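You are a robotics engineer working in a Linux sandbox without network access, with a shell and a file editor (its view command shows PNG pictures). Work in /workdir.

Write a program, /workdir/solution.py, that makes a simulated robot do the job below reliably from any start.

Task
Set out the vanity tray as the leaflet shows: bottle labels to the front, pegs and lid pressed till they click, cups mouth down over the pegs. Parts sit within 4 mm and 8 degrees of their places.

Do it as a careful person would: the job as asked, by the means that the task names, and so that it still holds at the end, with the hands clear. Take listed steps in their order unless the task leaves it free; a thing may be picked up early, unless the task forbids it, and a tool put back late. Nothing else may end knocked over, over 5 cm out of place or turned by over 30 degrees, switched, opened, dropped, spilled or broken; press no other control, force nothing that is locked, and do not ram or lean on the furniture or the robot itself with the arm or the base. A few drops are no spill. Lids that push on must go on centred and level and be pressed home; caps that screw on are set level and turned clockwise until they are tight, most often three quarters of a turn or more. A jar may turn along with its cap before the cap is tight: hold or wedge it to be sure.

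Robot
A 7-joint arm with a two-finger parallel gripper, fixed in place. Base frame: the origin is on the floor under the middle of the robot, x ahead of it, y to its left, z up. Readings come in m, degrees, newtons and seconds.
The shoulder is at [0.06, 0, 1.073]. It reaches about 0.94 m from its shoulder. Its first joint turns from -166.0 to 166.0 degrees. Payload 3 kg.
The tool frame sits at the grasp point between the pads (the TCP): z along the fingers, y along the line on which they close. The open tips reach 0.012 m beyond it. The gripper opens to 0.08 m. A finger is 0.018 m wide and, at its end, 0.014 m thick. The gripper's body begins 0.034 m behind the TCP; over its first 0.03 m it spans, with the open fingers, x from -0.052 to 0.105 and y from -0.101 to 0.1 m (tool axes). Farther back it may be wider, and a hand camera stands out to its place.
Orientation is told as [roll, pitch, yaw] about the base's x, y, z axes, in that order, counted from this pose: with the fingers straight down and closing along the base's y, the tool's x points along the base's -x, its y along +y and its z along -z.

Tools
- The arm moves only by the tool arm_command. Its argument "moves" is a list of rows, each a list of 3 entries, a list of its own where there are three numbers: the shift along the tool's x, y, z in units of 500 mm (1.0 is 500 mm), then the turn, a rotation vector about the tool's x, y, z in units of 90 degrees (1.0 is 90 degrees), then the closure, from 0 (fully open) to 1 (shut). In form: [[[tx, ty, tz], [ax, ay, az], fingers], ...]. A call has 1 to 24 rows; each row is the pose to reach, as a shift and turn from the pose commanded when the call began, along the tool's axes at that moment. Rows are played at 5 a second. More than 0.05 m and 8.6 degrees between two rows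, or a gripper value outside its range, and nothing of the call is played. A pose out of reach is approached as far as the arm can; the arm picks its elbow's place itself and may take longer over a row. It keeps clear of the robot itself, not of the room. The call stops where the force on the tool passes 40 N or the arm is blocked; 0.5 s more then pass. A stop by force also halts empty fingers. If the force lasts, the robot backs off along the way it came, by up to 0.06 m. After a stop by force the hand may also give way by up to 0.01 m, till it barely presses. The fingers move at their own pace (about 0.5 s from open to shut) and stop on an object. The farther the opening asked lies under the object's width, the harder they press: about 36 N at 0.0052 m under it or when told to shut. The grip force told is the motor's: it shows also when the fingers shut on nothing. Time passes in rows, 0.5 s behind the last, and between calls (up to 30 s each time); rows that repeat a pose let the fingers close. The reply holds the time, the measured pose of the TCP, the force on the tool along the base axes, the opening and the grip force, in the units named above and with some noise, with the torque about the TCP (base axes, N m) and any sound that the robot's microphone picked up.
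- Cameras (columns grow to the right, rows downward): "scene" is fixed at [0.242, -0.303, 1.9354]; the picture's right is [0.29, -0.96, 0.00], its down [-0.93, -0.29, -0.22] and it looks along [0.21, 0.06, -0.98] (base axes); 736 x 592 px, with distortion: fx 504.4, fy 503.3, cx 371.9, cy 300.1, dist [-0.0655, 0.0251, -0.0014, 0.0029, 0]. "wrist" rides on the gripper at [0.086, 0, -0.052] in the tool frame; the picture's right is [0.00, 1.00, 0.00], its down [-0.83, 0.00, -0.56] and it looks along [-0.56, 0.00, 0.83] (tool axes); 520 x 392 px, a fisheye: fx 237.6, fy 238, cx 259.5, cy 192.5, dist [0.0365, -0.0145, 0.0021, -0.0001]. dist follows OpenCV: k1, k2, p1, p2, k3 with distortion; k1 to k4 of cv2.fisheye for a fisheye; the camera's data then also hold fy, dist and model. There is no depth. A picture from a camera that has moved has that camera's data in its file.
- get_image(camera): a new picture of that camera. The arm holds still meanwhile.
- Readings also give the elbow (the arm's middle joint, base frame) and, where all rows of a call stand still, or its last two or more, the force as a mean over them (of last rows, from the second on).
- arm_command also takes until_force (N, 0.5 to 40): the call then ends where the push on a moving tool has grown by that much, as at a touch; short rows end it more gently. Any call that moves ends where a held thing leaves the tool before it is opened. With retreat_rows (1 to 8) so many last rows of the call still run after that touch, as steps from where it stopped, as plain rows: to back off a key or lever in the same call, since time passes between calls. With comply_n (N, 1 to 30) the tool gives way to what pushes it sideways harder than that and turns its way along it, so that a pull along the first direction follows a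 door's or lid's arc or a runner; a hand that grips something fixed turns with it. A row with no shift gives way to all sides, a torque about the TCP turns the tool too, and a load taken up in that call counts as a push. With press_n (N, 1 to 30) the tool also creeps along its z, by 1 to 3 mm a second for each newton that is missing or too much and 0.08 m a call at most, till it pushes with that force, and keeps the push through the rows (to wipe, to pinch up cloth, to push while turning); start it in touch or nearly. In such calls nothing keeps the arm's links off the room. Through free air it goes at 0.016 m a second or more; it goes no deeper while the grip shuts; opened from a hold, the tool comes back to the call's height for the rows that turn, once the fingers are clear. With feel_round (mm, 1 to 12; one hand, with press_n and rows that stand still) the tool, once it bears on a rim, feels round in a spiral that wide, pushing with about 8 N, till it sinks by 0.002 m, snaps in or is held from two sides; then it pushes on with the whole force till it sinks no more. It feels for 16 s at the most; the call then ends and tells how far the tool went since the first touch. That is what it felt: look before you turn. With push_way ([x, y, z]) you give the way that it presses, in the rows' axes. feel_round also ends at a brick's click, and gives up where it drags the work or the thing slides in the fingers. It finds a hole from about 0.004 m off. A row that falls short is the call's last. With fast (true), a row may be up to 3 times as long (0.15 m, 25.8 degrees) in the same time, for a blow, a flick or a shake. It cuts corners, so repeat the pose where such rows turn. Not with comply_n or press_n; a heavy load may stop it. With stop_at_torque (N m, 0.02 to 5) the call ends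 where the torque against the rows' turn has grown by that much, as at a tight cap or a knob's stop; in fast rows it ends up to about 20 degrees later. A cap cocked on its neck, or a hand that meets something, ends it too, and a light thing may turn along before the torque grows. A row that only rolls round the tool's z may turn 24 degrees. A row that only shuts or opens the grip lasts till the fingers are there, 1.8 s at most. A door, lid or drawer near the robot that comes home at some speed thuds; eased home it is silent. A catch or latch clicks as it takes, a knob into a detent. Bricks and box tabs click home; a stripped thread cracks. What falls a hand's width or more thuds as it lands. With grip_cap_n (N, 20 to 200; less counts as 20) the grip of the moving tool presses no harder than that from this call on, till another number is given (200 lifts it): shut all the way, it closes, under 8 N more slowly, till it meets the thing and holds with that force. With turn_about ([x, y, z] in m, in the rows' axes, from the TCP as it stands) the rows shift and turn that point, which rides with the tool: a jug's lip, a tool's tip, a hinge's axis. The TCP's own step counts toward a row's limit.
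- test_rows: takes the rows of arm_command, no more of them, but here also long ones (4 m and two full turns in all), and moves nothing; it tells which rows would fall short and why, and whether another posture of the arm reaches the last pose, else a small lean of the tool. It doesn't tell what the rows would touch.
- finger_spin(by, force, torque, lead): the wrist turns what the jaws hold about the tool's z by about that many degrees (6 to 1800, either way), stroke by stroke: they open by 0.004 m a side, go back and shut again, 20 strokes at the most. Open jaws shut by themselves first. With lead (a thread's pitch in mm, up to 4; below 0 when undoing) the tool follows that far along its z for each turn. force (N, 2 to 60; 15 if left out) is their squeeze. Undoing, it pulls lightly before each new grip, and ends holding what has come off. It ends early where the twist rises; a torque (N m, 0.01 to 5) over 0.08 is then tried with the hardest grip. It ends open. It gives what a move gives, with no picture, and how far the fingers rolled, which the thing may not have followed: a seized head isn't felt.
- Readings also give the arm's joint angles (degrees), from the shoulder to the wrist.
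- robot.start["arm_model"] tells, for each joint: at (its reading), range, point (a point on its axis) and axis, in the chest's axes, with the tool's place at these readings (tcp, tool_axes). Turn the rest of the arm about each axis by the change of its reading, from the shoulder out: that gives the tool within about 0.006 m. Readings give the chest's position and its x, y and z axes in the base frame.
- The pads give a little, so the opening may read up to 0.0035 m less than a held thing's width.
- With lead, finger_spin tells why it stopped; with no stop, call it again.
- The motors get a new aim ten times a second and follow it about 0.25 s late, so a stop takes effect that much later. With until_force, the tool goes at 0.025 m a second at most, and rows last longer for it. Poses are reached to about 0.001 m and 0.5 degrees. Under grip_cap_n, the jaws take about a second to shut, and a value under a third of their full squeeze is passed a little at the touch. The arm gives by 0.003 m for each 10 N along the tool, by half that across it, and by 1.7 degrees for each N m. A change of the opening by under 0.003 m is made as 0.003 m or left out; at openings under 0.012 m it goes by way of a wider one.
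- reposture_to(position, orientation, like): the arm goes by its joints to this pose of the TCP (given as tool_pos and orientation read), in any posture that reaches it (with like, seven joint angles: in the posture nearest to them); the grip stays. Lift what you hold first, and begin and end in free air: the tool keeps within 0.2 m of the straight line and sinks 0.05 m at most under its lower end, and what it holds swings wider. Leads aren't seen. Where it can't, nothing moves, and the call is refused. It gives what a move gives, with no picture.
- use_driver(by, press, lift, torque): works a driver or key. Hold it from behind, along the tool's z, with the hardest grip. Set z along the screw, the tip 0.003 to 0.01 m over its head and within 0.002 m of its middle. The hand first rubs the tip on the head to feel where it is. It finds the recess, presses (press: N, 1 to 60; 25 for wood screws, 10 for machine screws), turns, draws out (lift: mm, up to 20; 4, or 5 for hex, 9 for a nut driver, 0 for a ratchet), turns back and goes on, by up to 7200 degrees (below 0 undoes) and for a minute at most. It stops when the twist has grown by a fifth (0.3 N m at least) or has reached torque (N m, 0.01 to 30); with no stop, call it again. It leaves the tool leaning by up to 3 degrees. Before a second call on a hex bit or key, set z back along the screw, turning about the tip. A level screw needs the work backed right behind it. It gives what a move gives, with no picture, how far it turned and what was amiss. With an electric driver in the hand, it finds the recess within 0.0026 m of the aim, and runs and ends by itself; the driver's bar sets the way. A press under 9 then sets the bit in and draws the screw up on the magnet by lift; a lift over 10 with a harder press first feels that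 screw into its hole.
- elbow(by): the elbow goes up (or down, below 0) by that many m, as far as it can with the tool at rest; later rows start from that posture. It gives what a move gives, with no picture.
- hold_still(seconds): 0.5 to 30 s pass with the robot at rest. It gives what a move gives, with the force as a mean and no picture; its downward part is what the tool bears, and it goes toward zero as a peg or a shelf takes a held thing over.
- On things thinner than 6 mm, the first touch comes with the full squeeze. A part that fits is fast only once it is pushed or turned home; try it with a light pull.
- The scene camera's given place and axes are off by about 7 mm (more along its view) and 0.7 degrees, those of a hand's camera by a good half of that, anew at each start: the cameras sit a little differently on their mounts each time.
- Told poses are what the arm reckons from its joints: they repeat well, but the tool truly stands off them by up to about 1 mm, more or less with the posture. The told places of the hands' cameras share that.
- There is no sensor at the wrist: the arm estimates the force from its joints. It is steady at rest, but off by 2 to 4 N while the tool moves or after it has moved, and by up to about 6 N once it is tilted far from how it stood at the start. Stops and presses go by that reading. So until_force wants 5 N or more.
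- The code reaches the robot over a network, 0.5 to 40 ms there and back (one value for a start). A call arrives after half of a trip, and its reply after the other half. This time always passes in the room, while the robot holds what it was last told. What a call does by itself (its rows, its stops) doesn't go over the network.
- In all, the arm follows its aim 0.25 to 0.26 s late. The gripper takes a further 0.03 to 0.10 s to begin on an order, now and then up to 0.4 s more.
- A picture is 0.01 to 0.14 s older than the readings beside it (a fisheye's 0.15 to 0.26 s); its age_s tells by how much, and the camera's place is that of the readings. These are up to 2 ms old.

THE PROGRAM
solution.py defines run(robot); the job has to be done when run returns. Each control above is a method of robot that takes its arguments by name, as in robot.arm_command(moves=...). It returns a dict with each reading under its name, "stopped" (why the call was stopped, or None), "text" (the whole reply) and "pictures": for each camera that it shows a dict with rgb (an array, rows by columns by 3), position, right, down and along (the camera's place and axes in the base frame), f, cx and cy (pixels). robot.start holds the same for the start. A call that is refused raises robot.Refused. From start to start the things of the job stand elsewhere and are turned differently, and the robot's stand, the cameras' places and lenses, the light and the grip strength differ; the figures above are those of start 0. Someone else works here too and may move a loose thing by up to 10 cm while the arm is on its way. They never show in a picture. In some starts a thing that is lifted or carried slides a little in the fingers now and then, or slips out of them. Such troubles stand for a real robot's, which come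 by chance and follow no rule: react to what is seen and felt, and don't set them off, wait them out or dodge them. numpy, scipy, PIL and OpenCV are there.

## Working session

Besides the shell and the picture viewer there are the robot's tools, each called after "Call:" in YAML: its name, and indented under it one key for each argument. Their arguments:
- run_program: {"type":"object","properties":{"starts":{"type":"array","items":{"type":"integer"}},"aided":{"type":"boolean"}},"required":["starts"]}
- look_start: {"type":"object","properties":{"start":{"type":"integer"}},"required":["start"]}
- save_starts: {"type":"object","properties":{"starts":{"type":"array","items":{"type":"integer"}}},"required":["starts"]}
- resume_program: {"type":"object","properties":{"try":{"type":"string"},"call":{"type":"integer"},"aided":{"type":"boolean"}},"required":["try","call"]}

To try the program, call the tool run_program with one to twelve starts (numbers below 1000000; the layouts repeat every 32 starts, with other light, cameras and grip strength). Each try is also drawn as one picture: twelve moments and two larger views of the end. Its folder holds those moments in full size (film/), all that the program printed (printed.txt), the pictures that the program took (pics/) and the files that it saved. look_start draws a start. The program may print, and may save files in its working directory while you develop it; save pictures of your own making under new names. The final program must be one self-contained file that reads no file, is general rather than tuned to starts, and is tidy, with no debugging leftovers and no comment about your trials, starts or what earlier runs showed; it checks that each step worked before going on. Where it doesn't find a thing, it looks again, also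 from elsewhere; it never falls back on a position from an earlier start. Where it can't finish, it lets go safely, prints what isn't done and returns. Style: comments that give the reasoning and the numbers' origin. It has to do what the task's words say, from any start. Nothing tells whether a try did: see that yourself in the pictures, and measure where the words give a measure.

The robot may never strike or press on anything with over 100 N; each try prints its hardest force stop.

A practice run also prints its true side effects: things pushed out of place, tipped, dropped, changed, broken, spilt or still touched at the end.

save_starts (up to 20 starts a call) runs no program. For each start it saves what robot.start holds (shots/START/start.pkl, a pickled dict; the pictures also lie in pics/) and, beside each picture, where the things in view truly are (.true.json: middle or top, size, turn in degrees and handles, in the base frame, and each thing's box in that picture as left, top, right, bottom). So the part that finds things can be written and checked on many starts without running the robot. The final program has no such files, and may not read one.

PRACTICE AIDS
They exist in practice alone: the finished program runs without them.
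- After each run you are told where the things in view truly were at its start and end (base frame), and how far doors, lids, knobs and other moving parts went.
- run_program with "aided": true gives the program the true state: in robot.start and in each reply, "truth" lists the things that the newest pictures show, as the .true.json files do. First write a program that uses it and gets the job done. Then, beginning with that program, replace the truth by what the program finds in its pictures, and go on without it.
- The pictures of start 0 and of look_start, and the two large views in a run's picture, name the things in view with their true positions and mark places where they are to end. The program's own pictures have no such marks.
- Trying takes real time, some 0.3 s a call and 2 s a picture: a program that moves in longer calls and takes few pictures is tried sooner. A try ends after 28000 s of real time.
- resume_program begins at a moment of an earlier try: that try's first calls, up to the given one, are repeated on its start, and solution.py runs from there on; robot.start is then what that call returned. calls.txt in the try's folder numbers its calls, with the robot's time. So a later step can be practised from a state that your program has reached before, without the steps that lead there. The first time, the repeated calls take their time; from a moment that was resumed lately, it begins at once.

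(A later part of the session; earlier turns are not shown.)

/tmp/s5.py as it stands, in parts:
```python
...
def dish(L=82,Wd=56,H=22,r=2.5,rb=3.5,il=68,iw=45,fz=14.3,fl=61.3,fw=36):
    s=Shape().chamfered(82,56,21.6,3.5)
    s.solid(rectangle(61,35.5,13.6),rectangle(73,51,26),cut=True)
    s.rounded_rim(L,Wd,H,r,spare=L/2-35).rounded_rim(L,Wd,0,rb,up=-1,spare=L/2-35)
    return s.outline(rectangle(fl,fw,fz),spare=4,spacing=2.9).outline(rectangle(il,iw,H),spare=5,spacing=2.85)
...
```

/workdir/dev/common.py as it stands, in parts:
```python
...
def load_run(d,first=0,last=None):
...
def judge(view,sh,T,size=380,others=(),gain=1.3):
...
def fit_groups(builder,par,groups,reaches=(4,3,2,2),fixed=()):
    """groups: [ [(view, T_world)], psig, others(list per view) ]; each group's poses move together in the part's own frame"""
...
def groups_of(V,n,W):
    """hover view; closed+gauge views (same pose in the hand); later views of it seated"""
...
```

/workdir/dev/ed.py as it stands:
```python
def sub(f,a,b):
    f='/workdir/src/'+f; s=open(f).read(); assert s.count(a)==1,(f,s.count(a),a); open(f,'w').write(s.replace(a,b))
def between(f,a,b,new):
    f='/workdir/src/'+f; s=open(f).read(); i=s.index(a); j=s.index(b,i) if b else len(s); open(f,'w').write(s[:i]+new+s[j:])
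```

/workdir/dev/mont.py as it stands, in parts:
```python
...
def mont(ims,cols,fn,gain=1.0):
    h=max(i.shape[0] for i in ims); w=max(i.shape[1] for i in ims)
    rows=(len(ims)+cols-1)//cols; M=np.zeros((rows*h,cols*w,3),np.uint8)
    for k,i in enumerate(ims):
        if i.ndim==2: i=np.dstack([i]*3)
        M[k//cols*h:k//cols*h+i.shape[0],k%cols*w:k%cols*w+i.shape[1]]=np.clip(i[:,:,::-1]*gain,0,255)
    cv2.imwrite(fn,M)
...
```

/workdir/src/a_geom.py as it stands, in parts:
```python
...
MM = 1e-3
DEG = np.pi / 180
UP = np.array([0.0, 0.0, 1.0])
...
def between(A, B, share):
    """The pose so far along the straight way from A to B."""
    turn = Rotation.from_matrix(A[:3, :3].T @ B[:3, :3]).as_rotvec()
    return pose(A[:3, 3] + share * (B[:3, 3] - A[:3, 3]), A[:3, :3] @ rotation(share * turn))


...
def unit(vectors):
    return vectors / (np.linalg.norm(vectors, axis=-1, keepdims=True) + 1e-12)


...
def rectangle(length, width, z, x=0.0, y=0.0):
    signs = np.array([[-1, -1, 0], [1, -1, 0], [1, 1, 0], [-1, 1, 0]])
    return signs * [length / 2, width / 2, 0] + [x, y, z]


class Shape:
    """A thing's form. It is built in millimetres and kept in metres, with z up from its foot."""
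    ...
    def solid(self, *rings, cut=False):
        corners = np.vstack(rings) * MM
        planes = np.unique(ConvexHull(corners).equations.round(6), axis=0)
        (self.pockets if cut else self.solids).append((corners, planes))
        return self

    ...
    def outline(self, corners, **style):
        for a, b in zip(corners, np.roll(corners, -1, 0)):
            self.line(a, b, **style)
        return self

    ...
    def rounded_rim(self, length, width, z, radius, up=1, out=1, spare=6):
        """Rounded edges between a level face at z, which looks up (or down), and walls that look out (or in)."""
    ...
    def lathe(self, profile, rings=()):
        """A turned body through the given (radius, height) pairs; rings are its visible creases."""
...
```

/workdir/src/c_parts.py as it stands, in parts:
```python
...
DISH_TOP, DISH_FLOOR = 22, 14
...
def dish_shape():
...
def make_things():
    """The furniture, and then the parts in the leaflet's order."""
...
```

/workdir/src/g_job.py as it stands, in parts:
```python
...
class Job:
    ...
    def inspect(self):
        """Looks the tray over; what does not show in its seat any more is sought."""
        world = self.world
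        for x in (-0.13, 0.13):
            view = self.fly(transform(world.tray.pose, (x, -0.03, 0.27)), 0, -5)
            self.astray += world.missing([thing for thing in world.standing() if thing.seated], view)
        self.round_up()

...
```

View /tmp/dish.png

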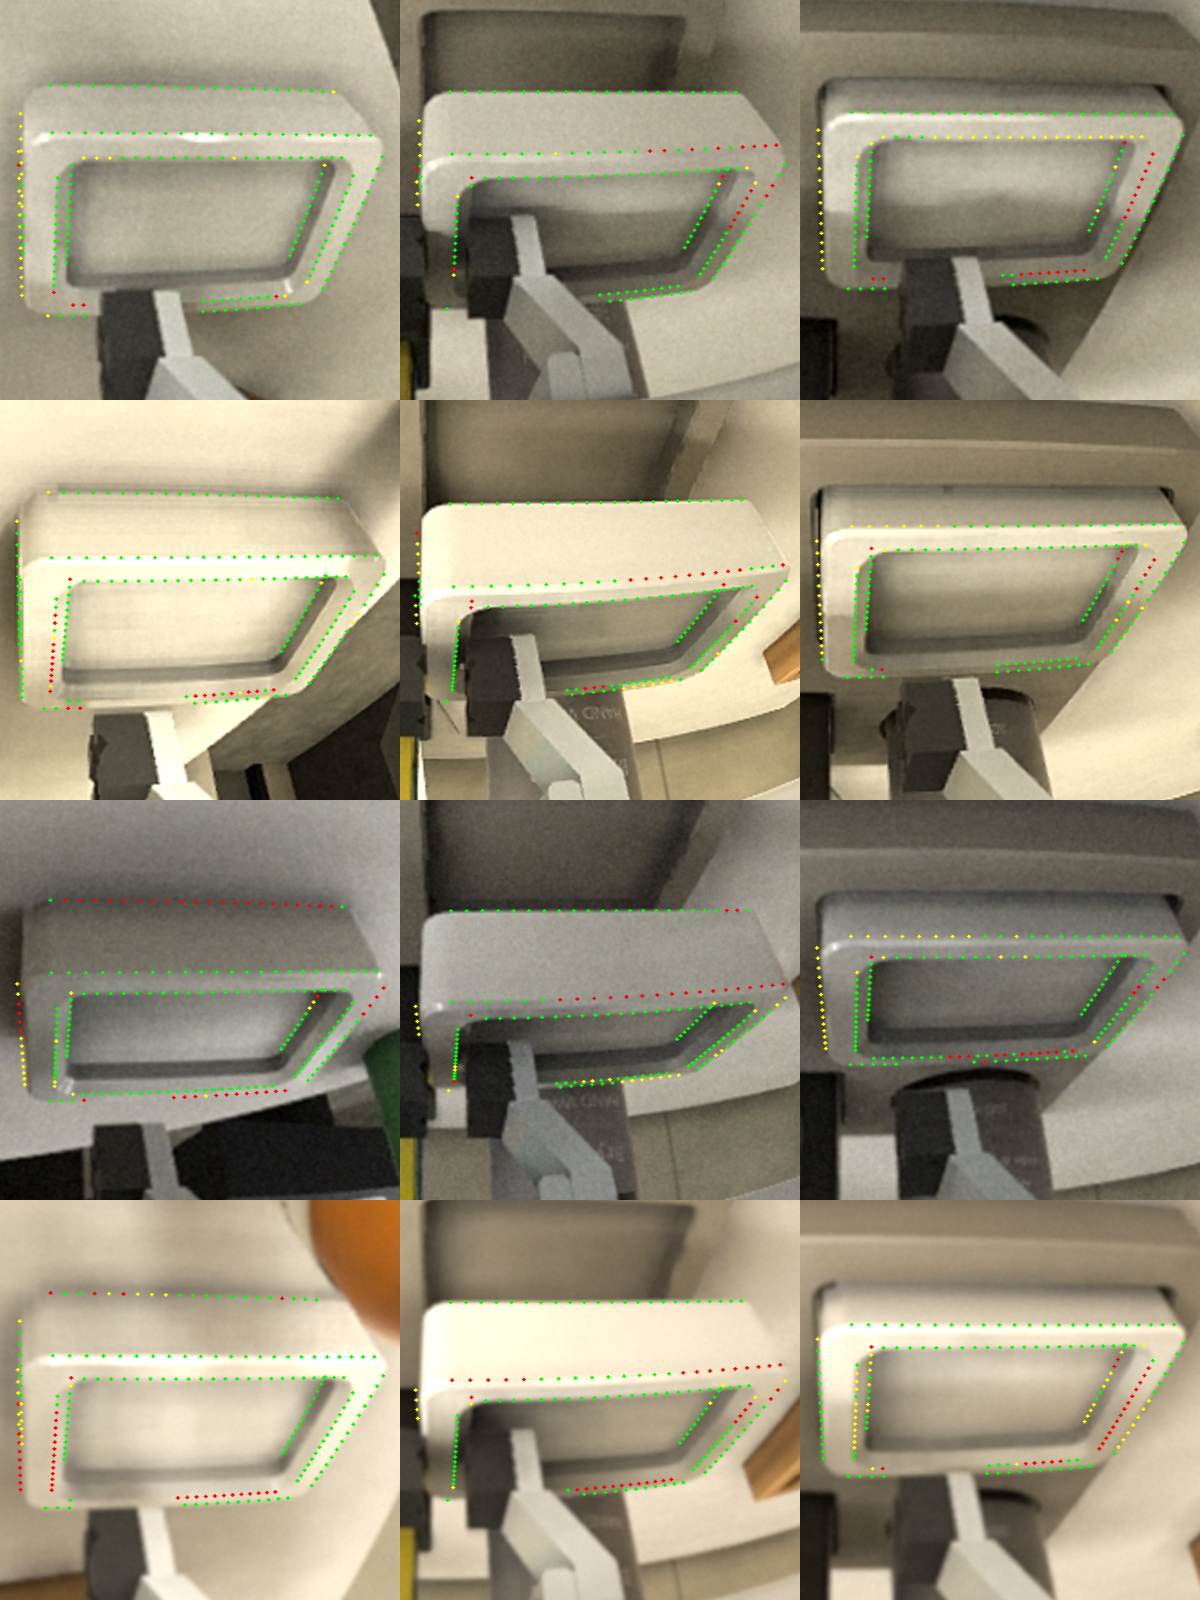

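View /tmp/soap.png

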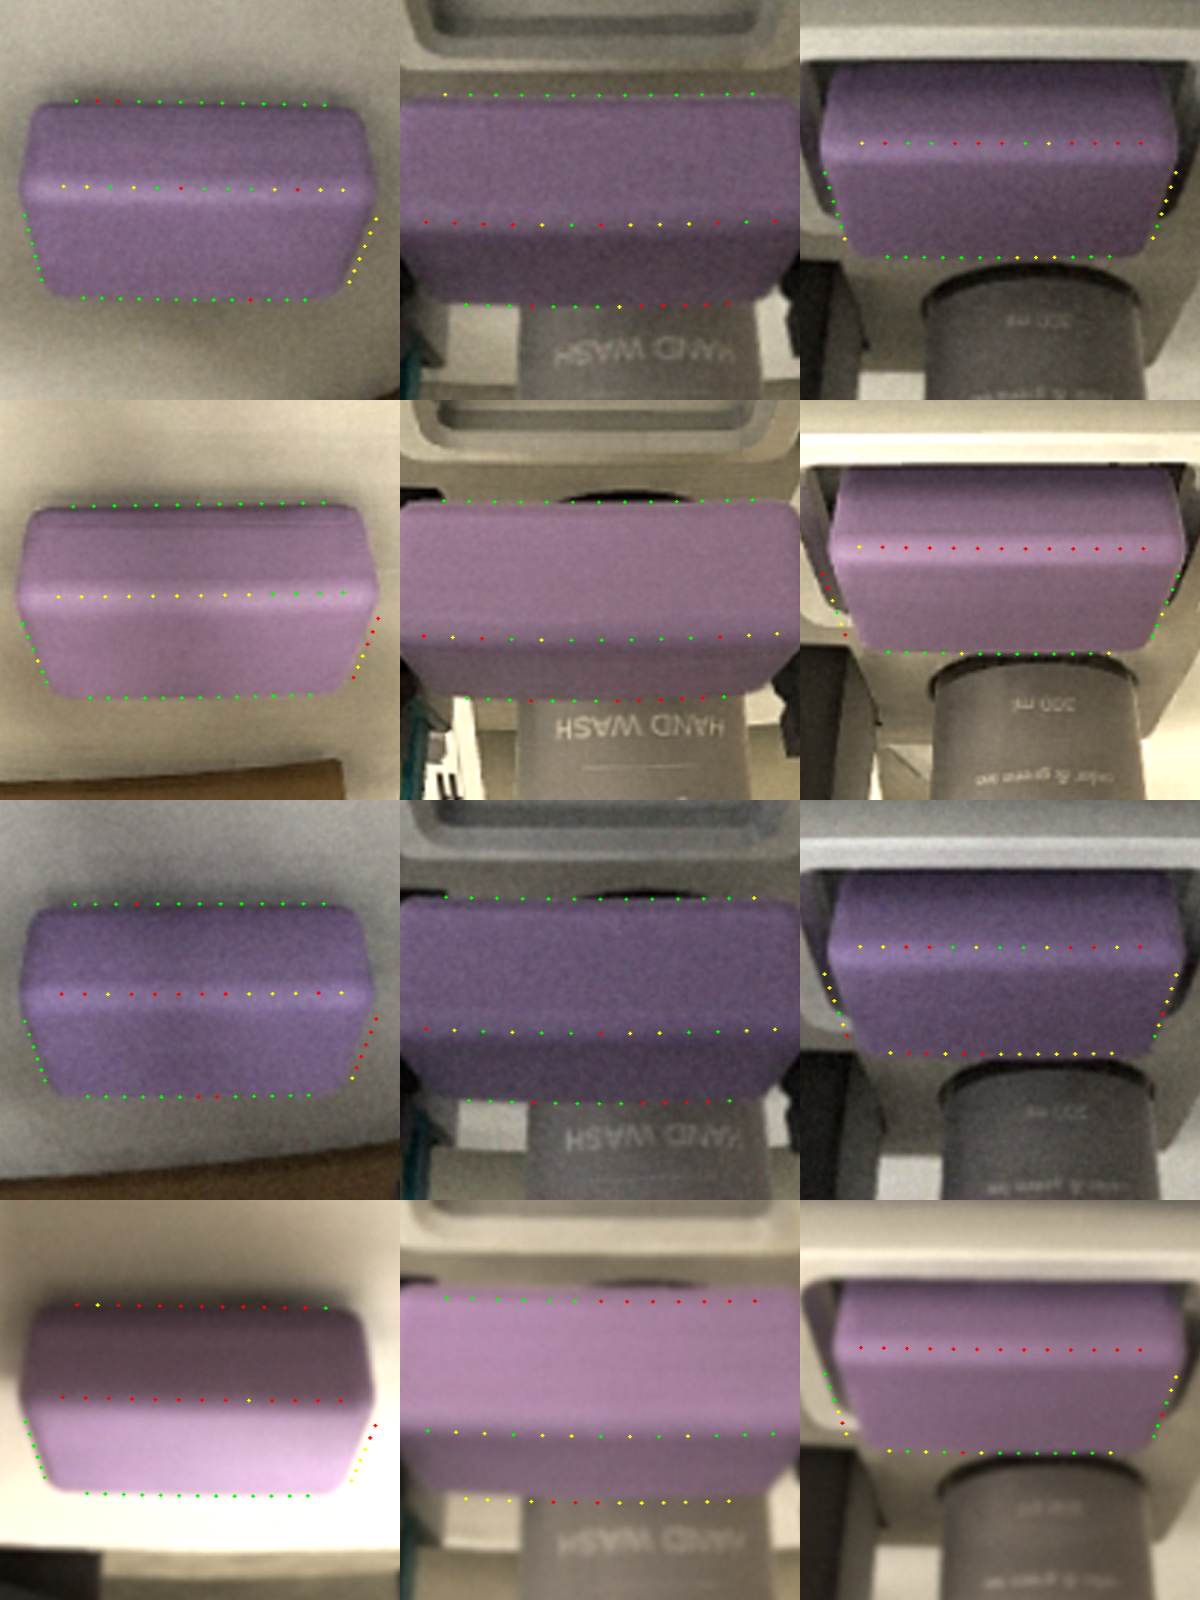

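```bash
cd /workdir && python3 - <<'E'
exec(open('dev/ed.py').read())
between('a_geom.py','        for axis, tangent, bulge, radius in self.bevels','        points = np.vstack(points)\n        return points, np.vstack(tangents)','''        for axis, tangent, bulge, radius in self.bevels:
            # It makes a sharp line only where sight lines graze it.
            side = unit(np.cross(tangent, axis[0] - eye))
            if abs(side @ bulge) > np.cos(45 * DEG):
                points.append(axis + radius * side * np.sign(side @ bulge))
                tangents.append(np.tile(tangent, (len(axis), 1)))
''')
E
sed -i 's/s.solid(rectangle(61,35.5,13.6),rectangle(73,51,26),cut=True)/s.solid(rectangle(63,40,13.6),rectangle(73,51,26),cut=True)/; s/fw=36)/fw=38)/' /tmp/s5.py
python3 /tmp/s5.py 039_start132 039_start133 039_start135 039_start140 039_start141 039_start146 039_start148 039_start149; N=soap python3 /tmp/s5.py 039_start132 039_start133 039_start135 039_start140 039_start141 039_start146 039_start148 039_start149
```

```text
   L=82.0(0.1) Wd=56.3(0.1) H=22.4(0.1) r=1.7(0.1) rb=3.1(0.2) il=67.6(0.0) iw=45.4(0.1) fz=14.6(0.1) fl=61.0(0.1) fw=38.5(0.1) support 0.76 [[-0.2, 0.4, -0.2], [0.2, -1.4, -0.1], [-0.0, -0.9, 0.7], [0.1, -0.3, 0.0], [-0.9, -1.0, -0.3], [0.3, -0.3, -0.1], [0.1, 0.4, 0.4], [-0.3, 0.8, 0.3], [0.1, 0.3, 0.0], [0.0, 0.3, 0.2], [0.5, -0.2, 0.3], [-0.8, -0.9, 1.3], [-1.5, 0.7, -0.8], [0.3, 0.6, -1.1], [0.2, 0.1, 0.2], [0.7, 2.2, 0.2], [0.9, 1.8, -0.2], [-0.1, -0.6, -0.1], [-0.0, -0.2, 0.4], [0.8, -0.5, 0.3], [0.1, -0.1, 0.2], [-0.6, 1.3, 0.3], [-0.4, 1.1, -0.5], [0.1, 0.3, 0.4]]
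   L=56.1(0.5) Wd=38.9(0.5) H=19.7(0.2) r=5.4(0.7) rb=8.0(0.7) support 0.65 [[-0.3, 1.9, -0.1], [-0.2, 0.6, -0.3], [0.0, 0.0, 0.0], [-0.0, 0.6, -0.1], [-0.0, -0.1, 0.2], [0.0, 0.0, 0.0], [-0.1, 1.0, -0.0], [0.1, 0.1, 0.1], [0.1, 0.7, 0.4], [0.0, -0.6, -0.0], [-0.0, -1.2, -0.3], [0.0, 0.0, 0.0], [0.2, 0.4, -0.2], [0.3, 0.8, -0.1], [0.0, 0.0, 0.0], [-0.1, -1.8, 0.4], [-0.4, 3.3, 0.1], [0.0, 0.0, 0.0], [-0.1, 0.1, 0.0], [0.4, 0.6, 0.1], [0.0, 0.0, 0.0], [-0.1, -0.4, 0.0], [-0.1, 1.8, 0.3], [0.5, -0.2, 0.0]]Traceback (most recent call last):
  File "/tmp/s5.py", line 21, in <module>
    v,T,o=g[0][-1 if gi%3==1 else 0]; ims.append(judge(v,b(**p),T@D[gi],size=400,others=o))
          ~~~~^^^^^^^^^^^^^^^^^^^^^^
IndexError: list index out of range
```

View /tmp/dish.png

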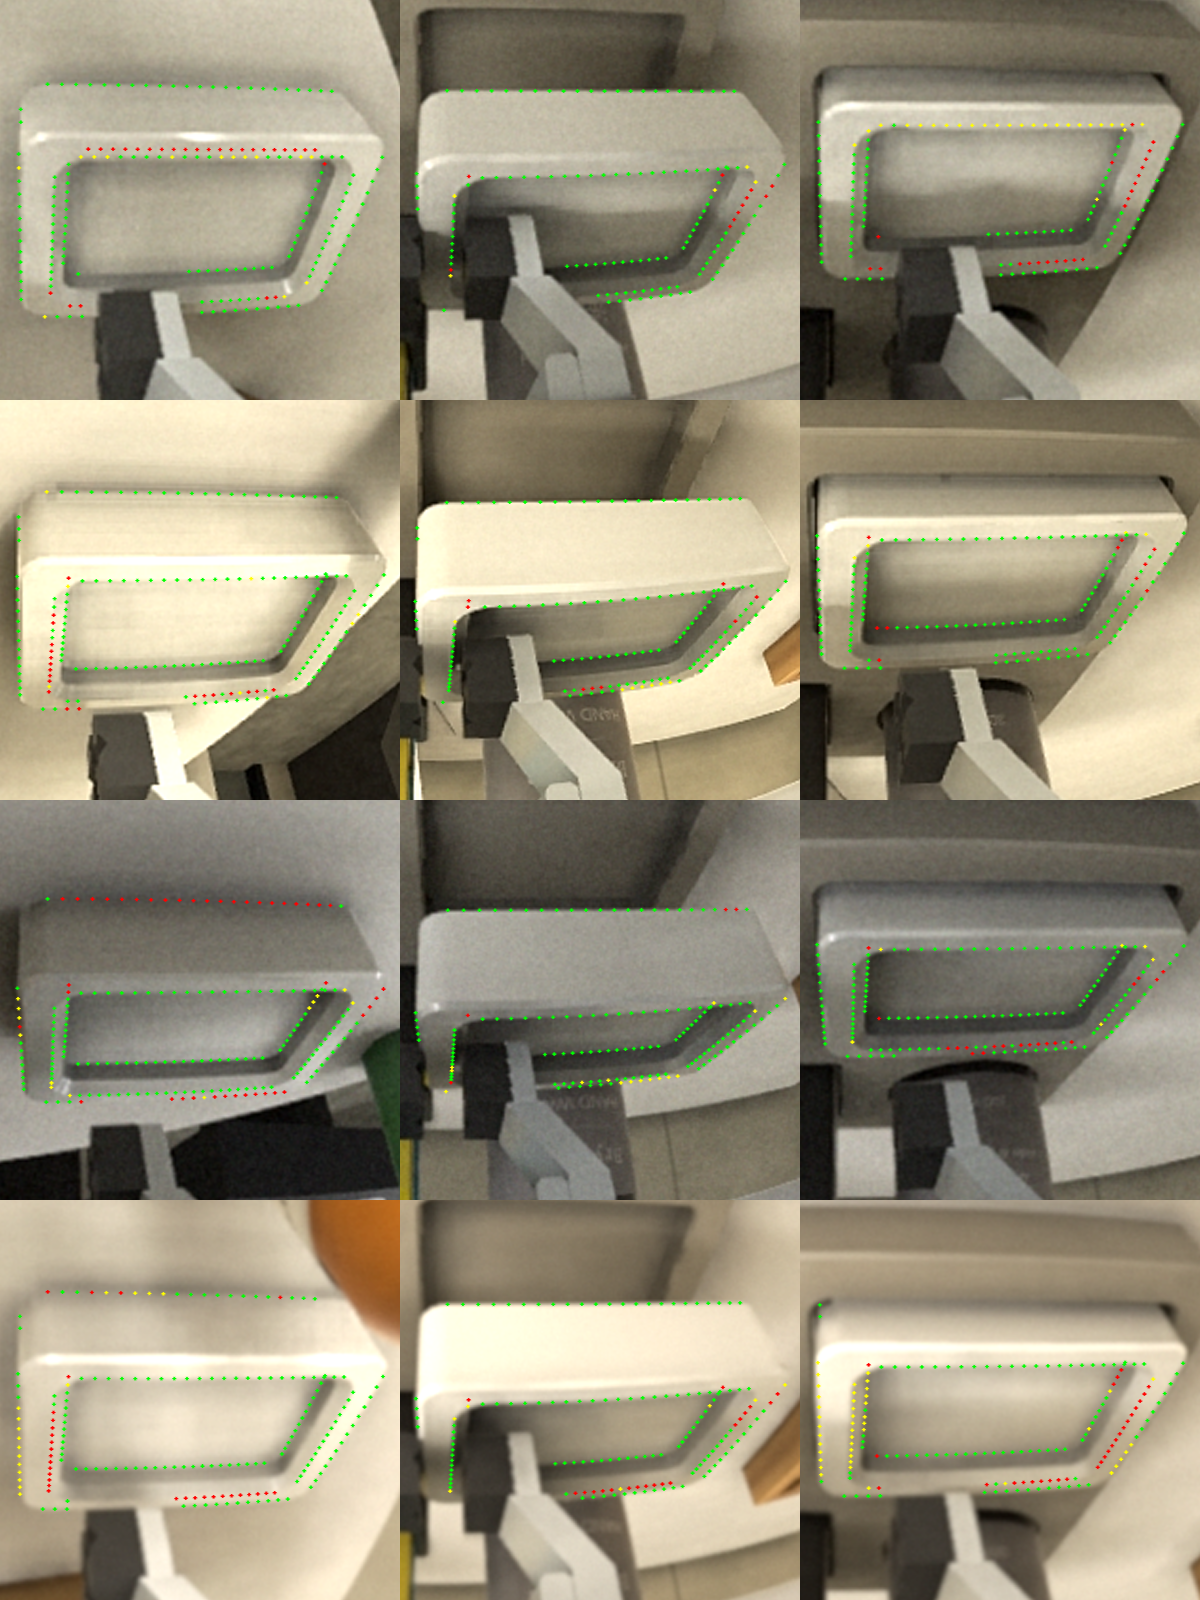

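```bash
cd /workdir && python3 - <<'E'
exec(open('dev/ed.py').read())
between('a_geom.py','    def rounded_rim(self','    def lathe(self','''    def rounded_box(self, length, width, height, radii, spacing):
        """A box whose lower, upright and upper edges are rounded with these radii."""
        half, corners = np.array([length, width, height]) / 2, []
        for way in np.array([way for way in product((-1, 0, 1), repeat=3) if way.count(0) == 1]):
            radius, tangent = radii[way[2] + 1], 1.0 - np.abs(way)
            reach = half @ tangent - max(radii)
            along = np.linspace(-reach, reach, int(2 * reach / spacing) + 1)
            axis = way * (half - radius) + half[2] * UP + np.outer(along, tangent)
            self.bevels.append((axis * MM, tangent, unit(way), radius * MM))
            corners += [axis[[0, -1]] + radius * normal for normal in np.diag(way)]
        return self.solid(*corners)

''')
between('c_parts.py','def dish_shape():','@dataclass\nclass Hold','''def dish_shape():
    shape = Shape().rounded_box(82, 56.2, 22.4, (3.1, 6, 1.7), spacing=3)
    shape.outline(rectangle(67.6, 45.4, 22.4), spare=5).outline(rectangle(61, 38.5, 14.6), spare=4)
    return shape.solid(rectangle(61.5, 39, DISH_FLOOR), rectangle(71, 49, 26), cut=True)


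''')
E
cat > /tmp/s5.py <<'E'
exec(open('/workdir/dev/common.py').read())
W=make_things(); n=os.environ.get('N','dish'); ims=[]
def dish(rv=6):
    shape = Shape().rounded_box(82, 56.2, 22.4, (3.1, rv, 1.7), spacing=3)
    shape.outline(rectangle(67.6, 45.4, 22.4), spare=5).outline(rectangle(61, 38.5, 14.6), spare=4)
    return shape.solid(rectangle(61.5, 39, DISH_FLOOR), rectangle(71, 49, 26), cut=True)
def soap(r=3.3,rb=3.4,rv=4.2,H=20.1): return Shape().rounded_box(54,34,H,(rb,rv,r),2.2)
import inspect
b=globals()[n]; par={k:v.default for k,v in inspect.signature(b).parameters.items()}
if __name__=='__main__':
  W[n].kind.shape=b(); GG=[]
  for d in sys.argv[1:]:
    L,V=load_run('runs/'+d)
    idx=[i for i,v in enumerate(V) if v.meta['holding']==n]
    idx=idx[max(i for i in range(len(idx)) if i==0 or idx[i]>idx[i-1]+1):]
    V2=V[idx[0]-1:idx[0]+3]+V[idx[-1]+1:]
    G=groups_of(V2,n,W)
    G[0][0].append((V[idx[0]-2],)+G[0][0][0][1:])
    GG+=G; del V,V2
  p,D=fit_groups(b,par,GG)
  for gi,g in enumerate(GG[:12]):
      if g[0]: v,T,o=g[0][-1 if gi%3==1 else 0]; ims.append(judge(v,b(**p),T@D[gi],size=400,others=o))
  mont(ims[:12],3,'/tmp/%s.png'%n)
E
python3 /tmp/s5.py 039_start132 039_start133 039_start135 039_start140 039_start141 039_start146 039_start148 039_start149; N=soap python3 /tmp/s5.py 039_start132 039_start133 039_start135 039_start140 039_start141 039_start146 039_start148 039_start149
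```

```text
   rv=6.6(0.1) support 0.77 [[-0.1, 0.2, -0.1], [0.2, -1.4, -0.1], [-0.1, -0.9, 0.7], [0.0, -0.2, 0.1], [-0.9, -1.0, -0.2], [0.3, -0.3, -0.1], [0.1, 0.2, 0.3], [-0.3, 0.7, 0.2], [0.2, -0.1, 0.0], [0.2, -0.1, 0.3], [0.4, -0.2, 0.3], [-0.8, -0.9, 1.4], [-1.5, 0.9, -0.7], [0.3, 0.6, -1.1], [0.2, 0.0, 0.2], [0.7, 2.2, 0.2], [0.9, 1.8, -0.3], [-0.1, -0.6, -0.1], [-0.0, -0.2, 0.4], [0.8, -0.5, 0.3], [0.1, -0.0, 0.2], [-0.6, 1.3, 0.3], [-0.3, 1.1, -0.5], [0.1, 0.3, 0.3]]
   r=3.9(0.2) rb=5.5(0.2) rv=4.4(0.1) H=20.6(0.1) support 0.67 [[-0.1, 0.8, 0.2], [-0.0, 0.6, -0.7], [-0.1, 0.8, -0.2], [-0.0, -0.6, 0.1], [0.0, 0.4, -0.5], [-0.8, -1.5, 0.0], [-0.0, -0.0, 0.1], [0.2, 0.4, -0.5], [0.1, -1.2, -0.5], [0.1, 0.9, 0.3], [-0.6, 3.7, 0.2], [0.1, 1.5, 0.1], [0.1, 0.6, 0.1], [0.2, 2.0, 0.2], [-0.4, 1.6, 0.5], [0.1, -0.6, 0.6], [-0.0, 1.3, -0.8], [-0.5, 3.7, 0.8], [-0.4, 0.3, 0.1], [-0.0, 1.1, 0.0], [0.5, 0.9, -0.7], [-0.0, 0.7, 0.3], [-0.2, 1.0, -0.5], [0.6, 1.2, -0.9]]
```

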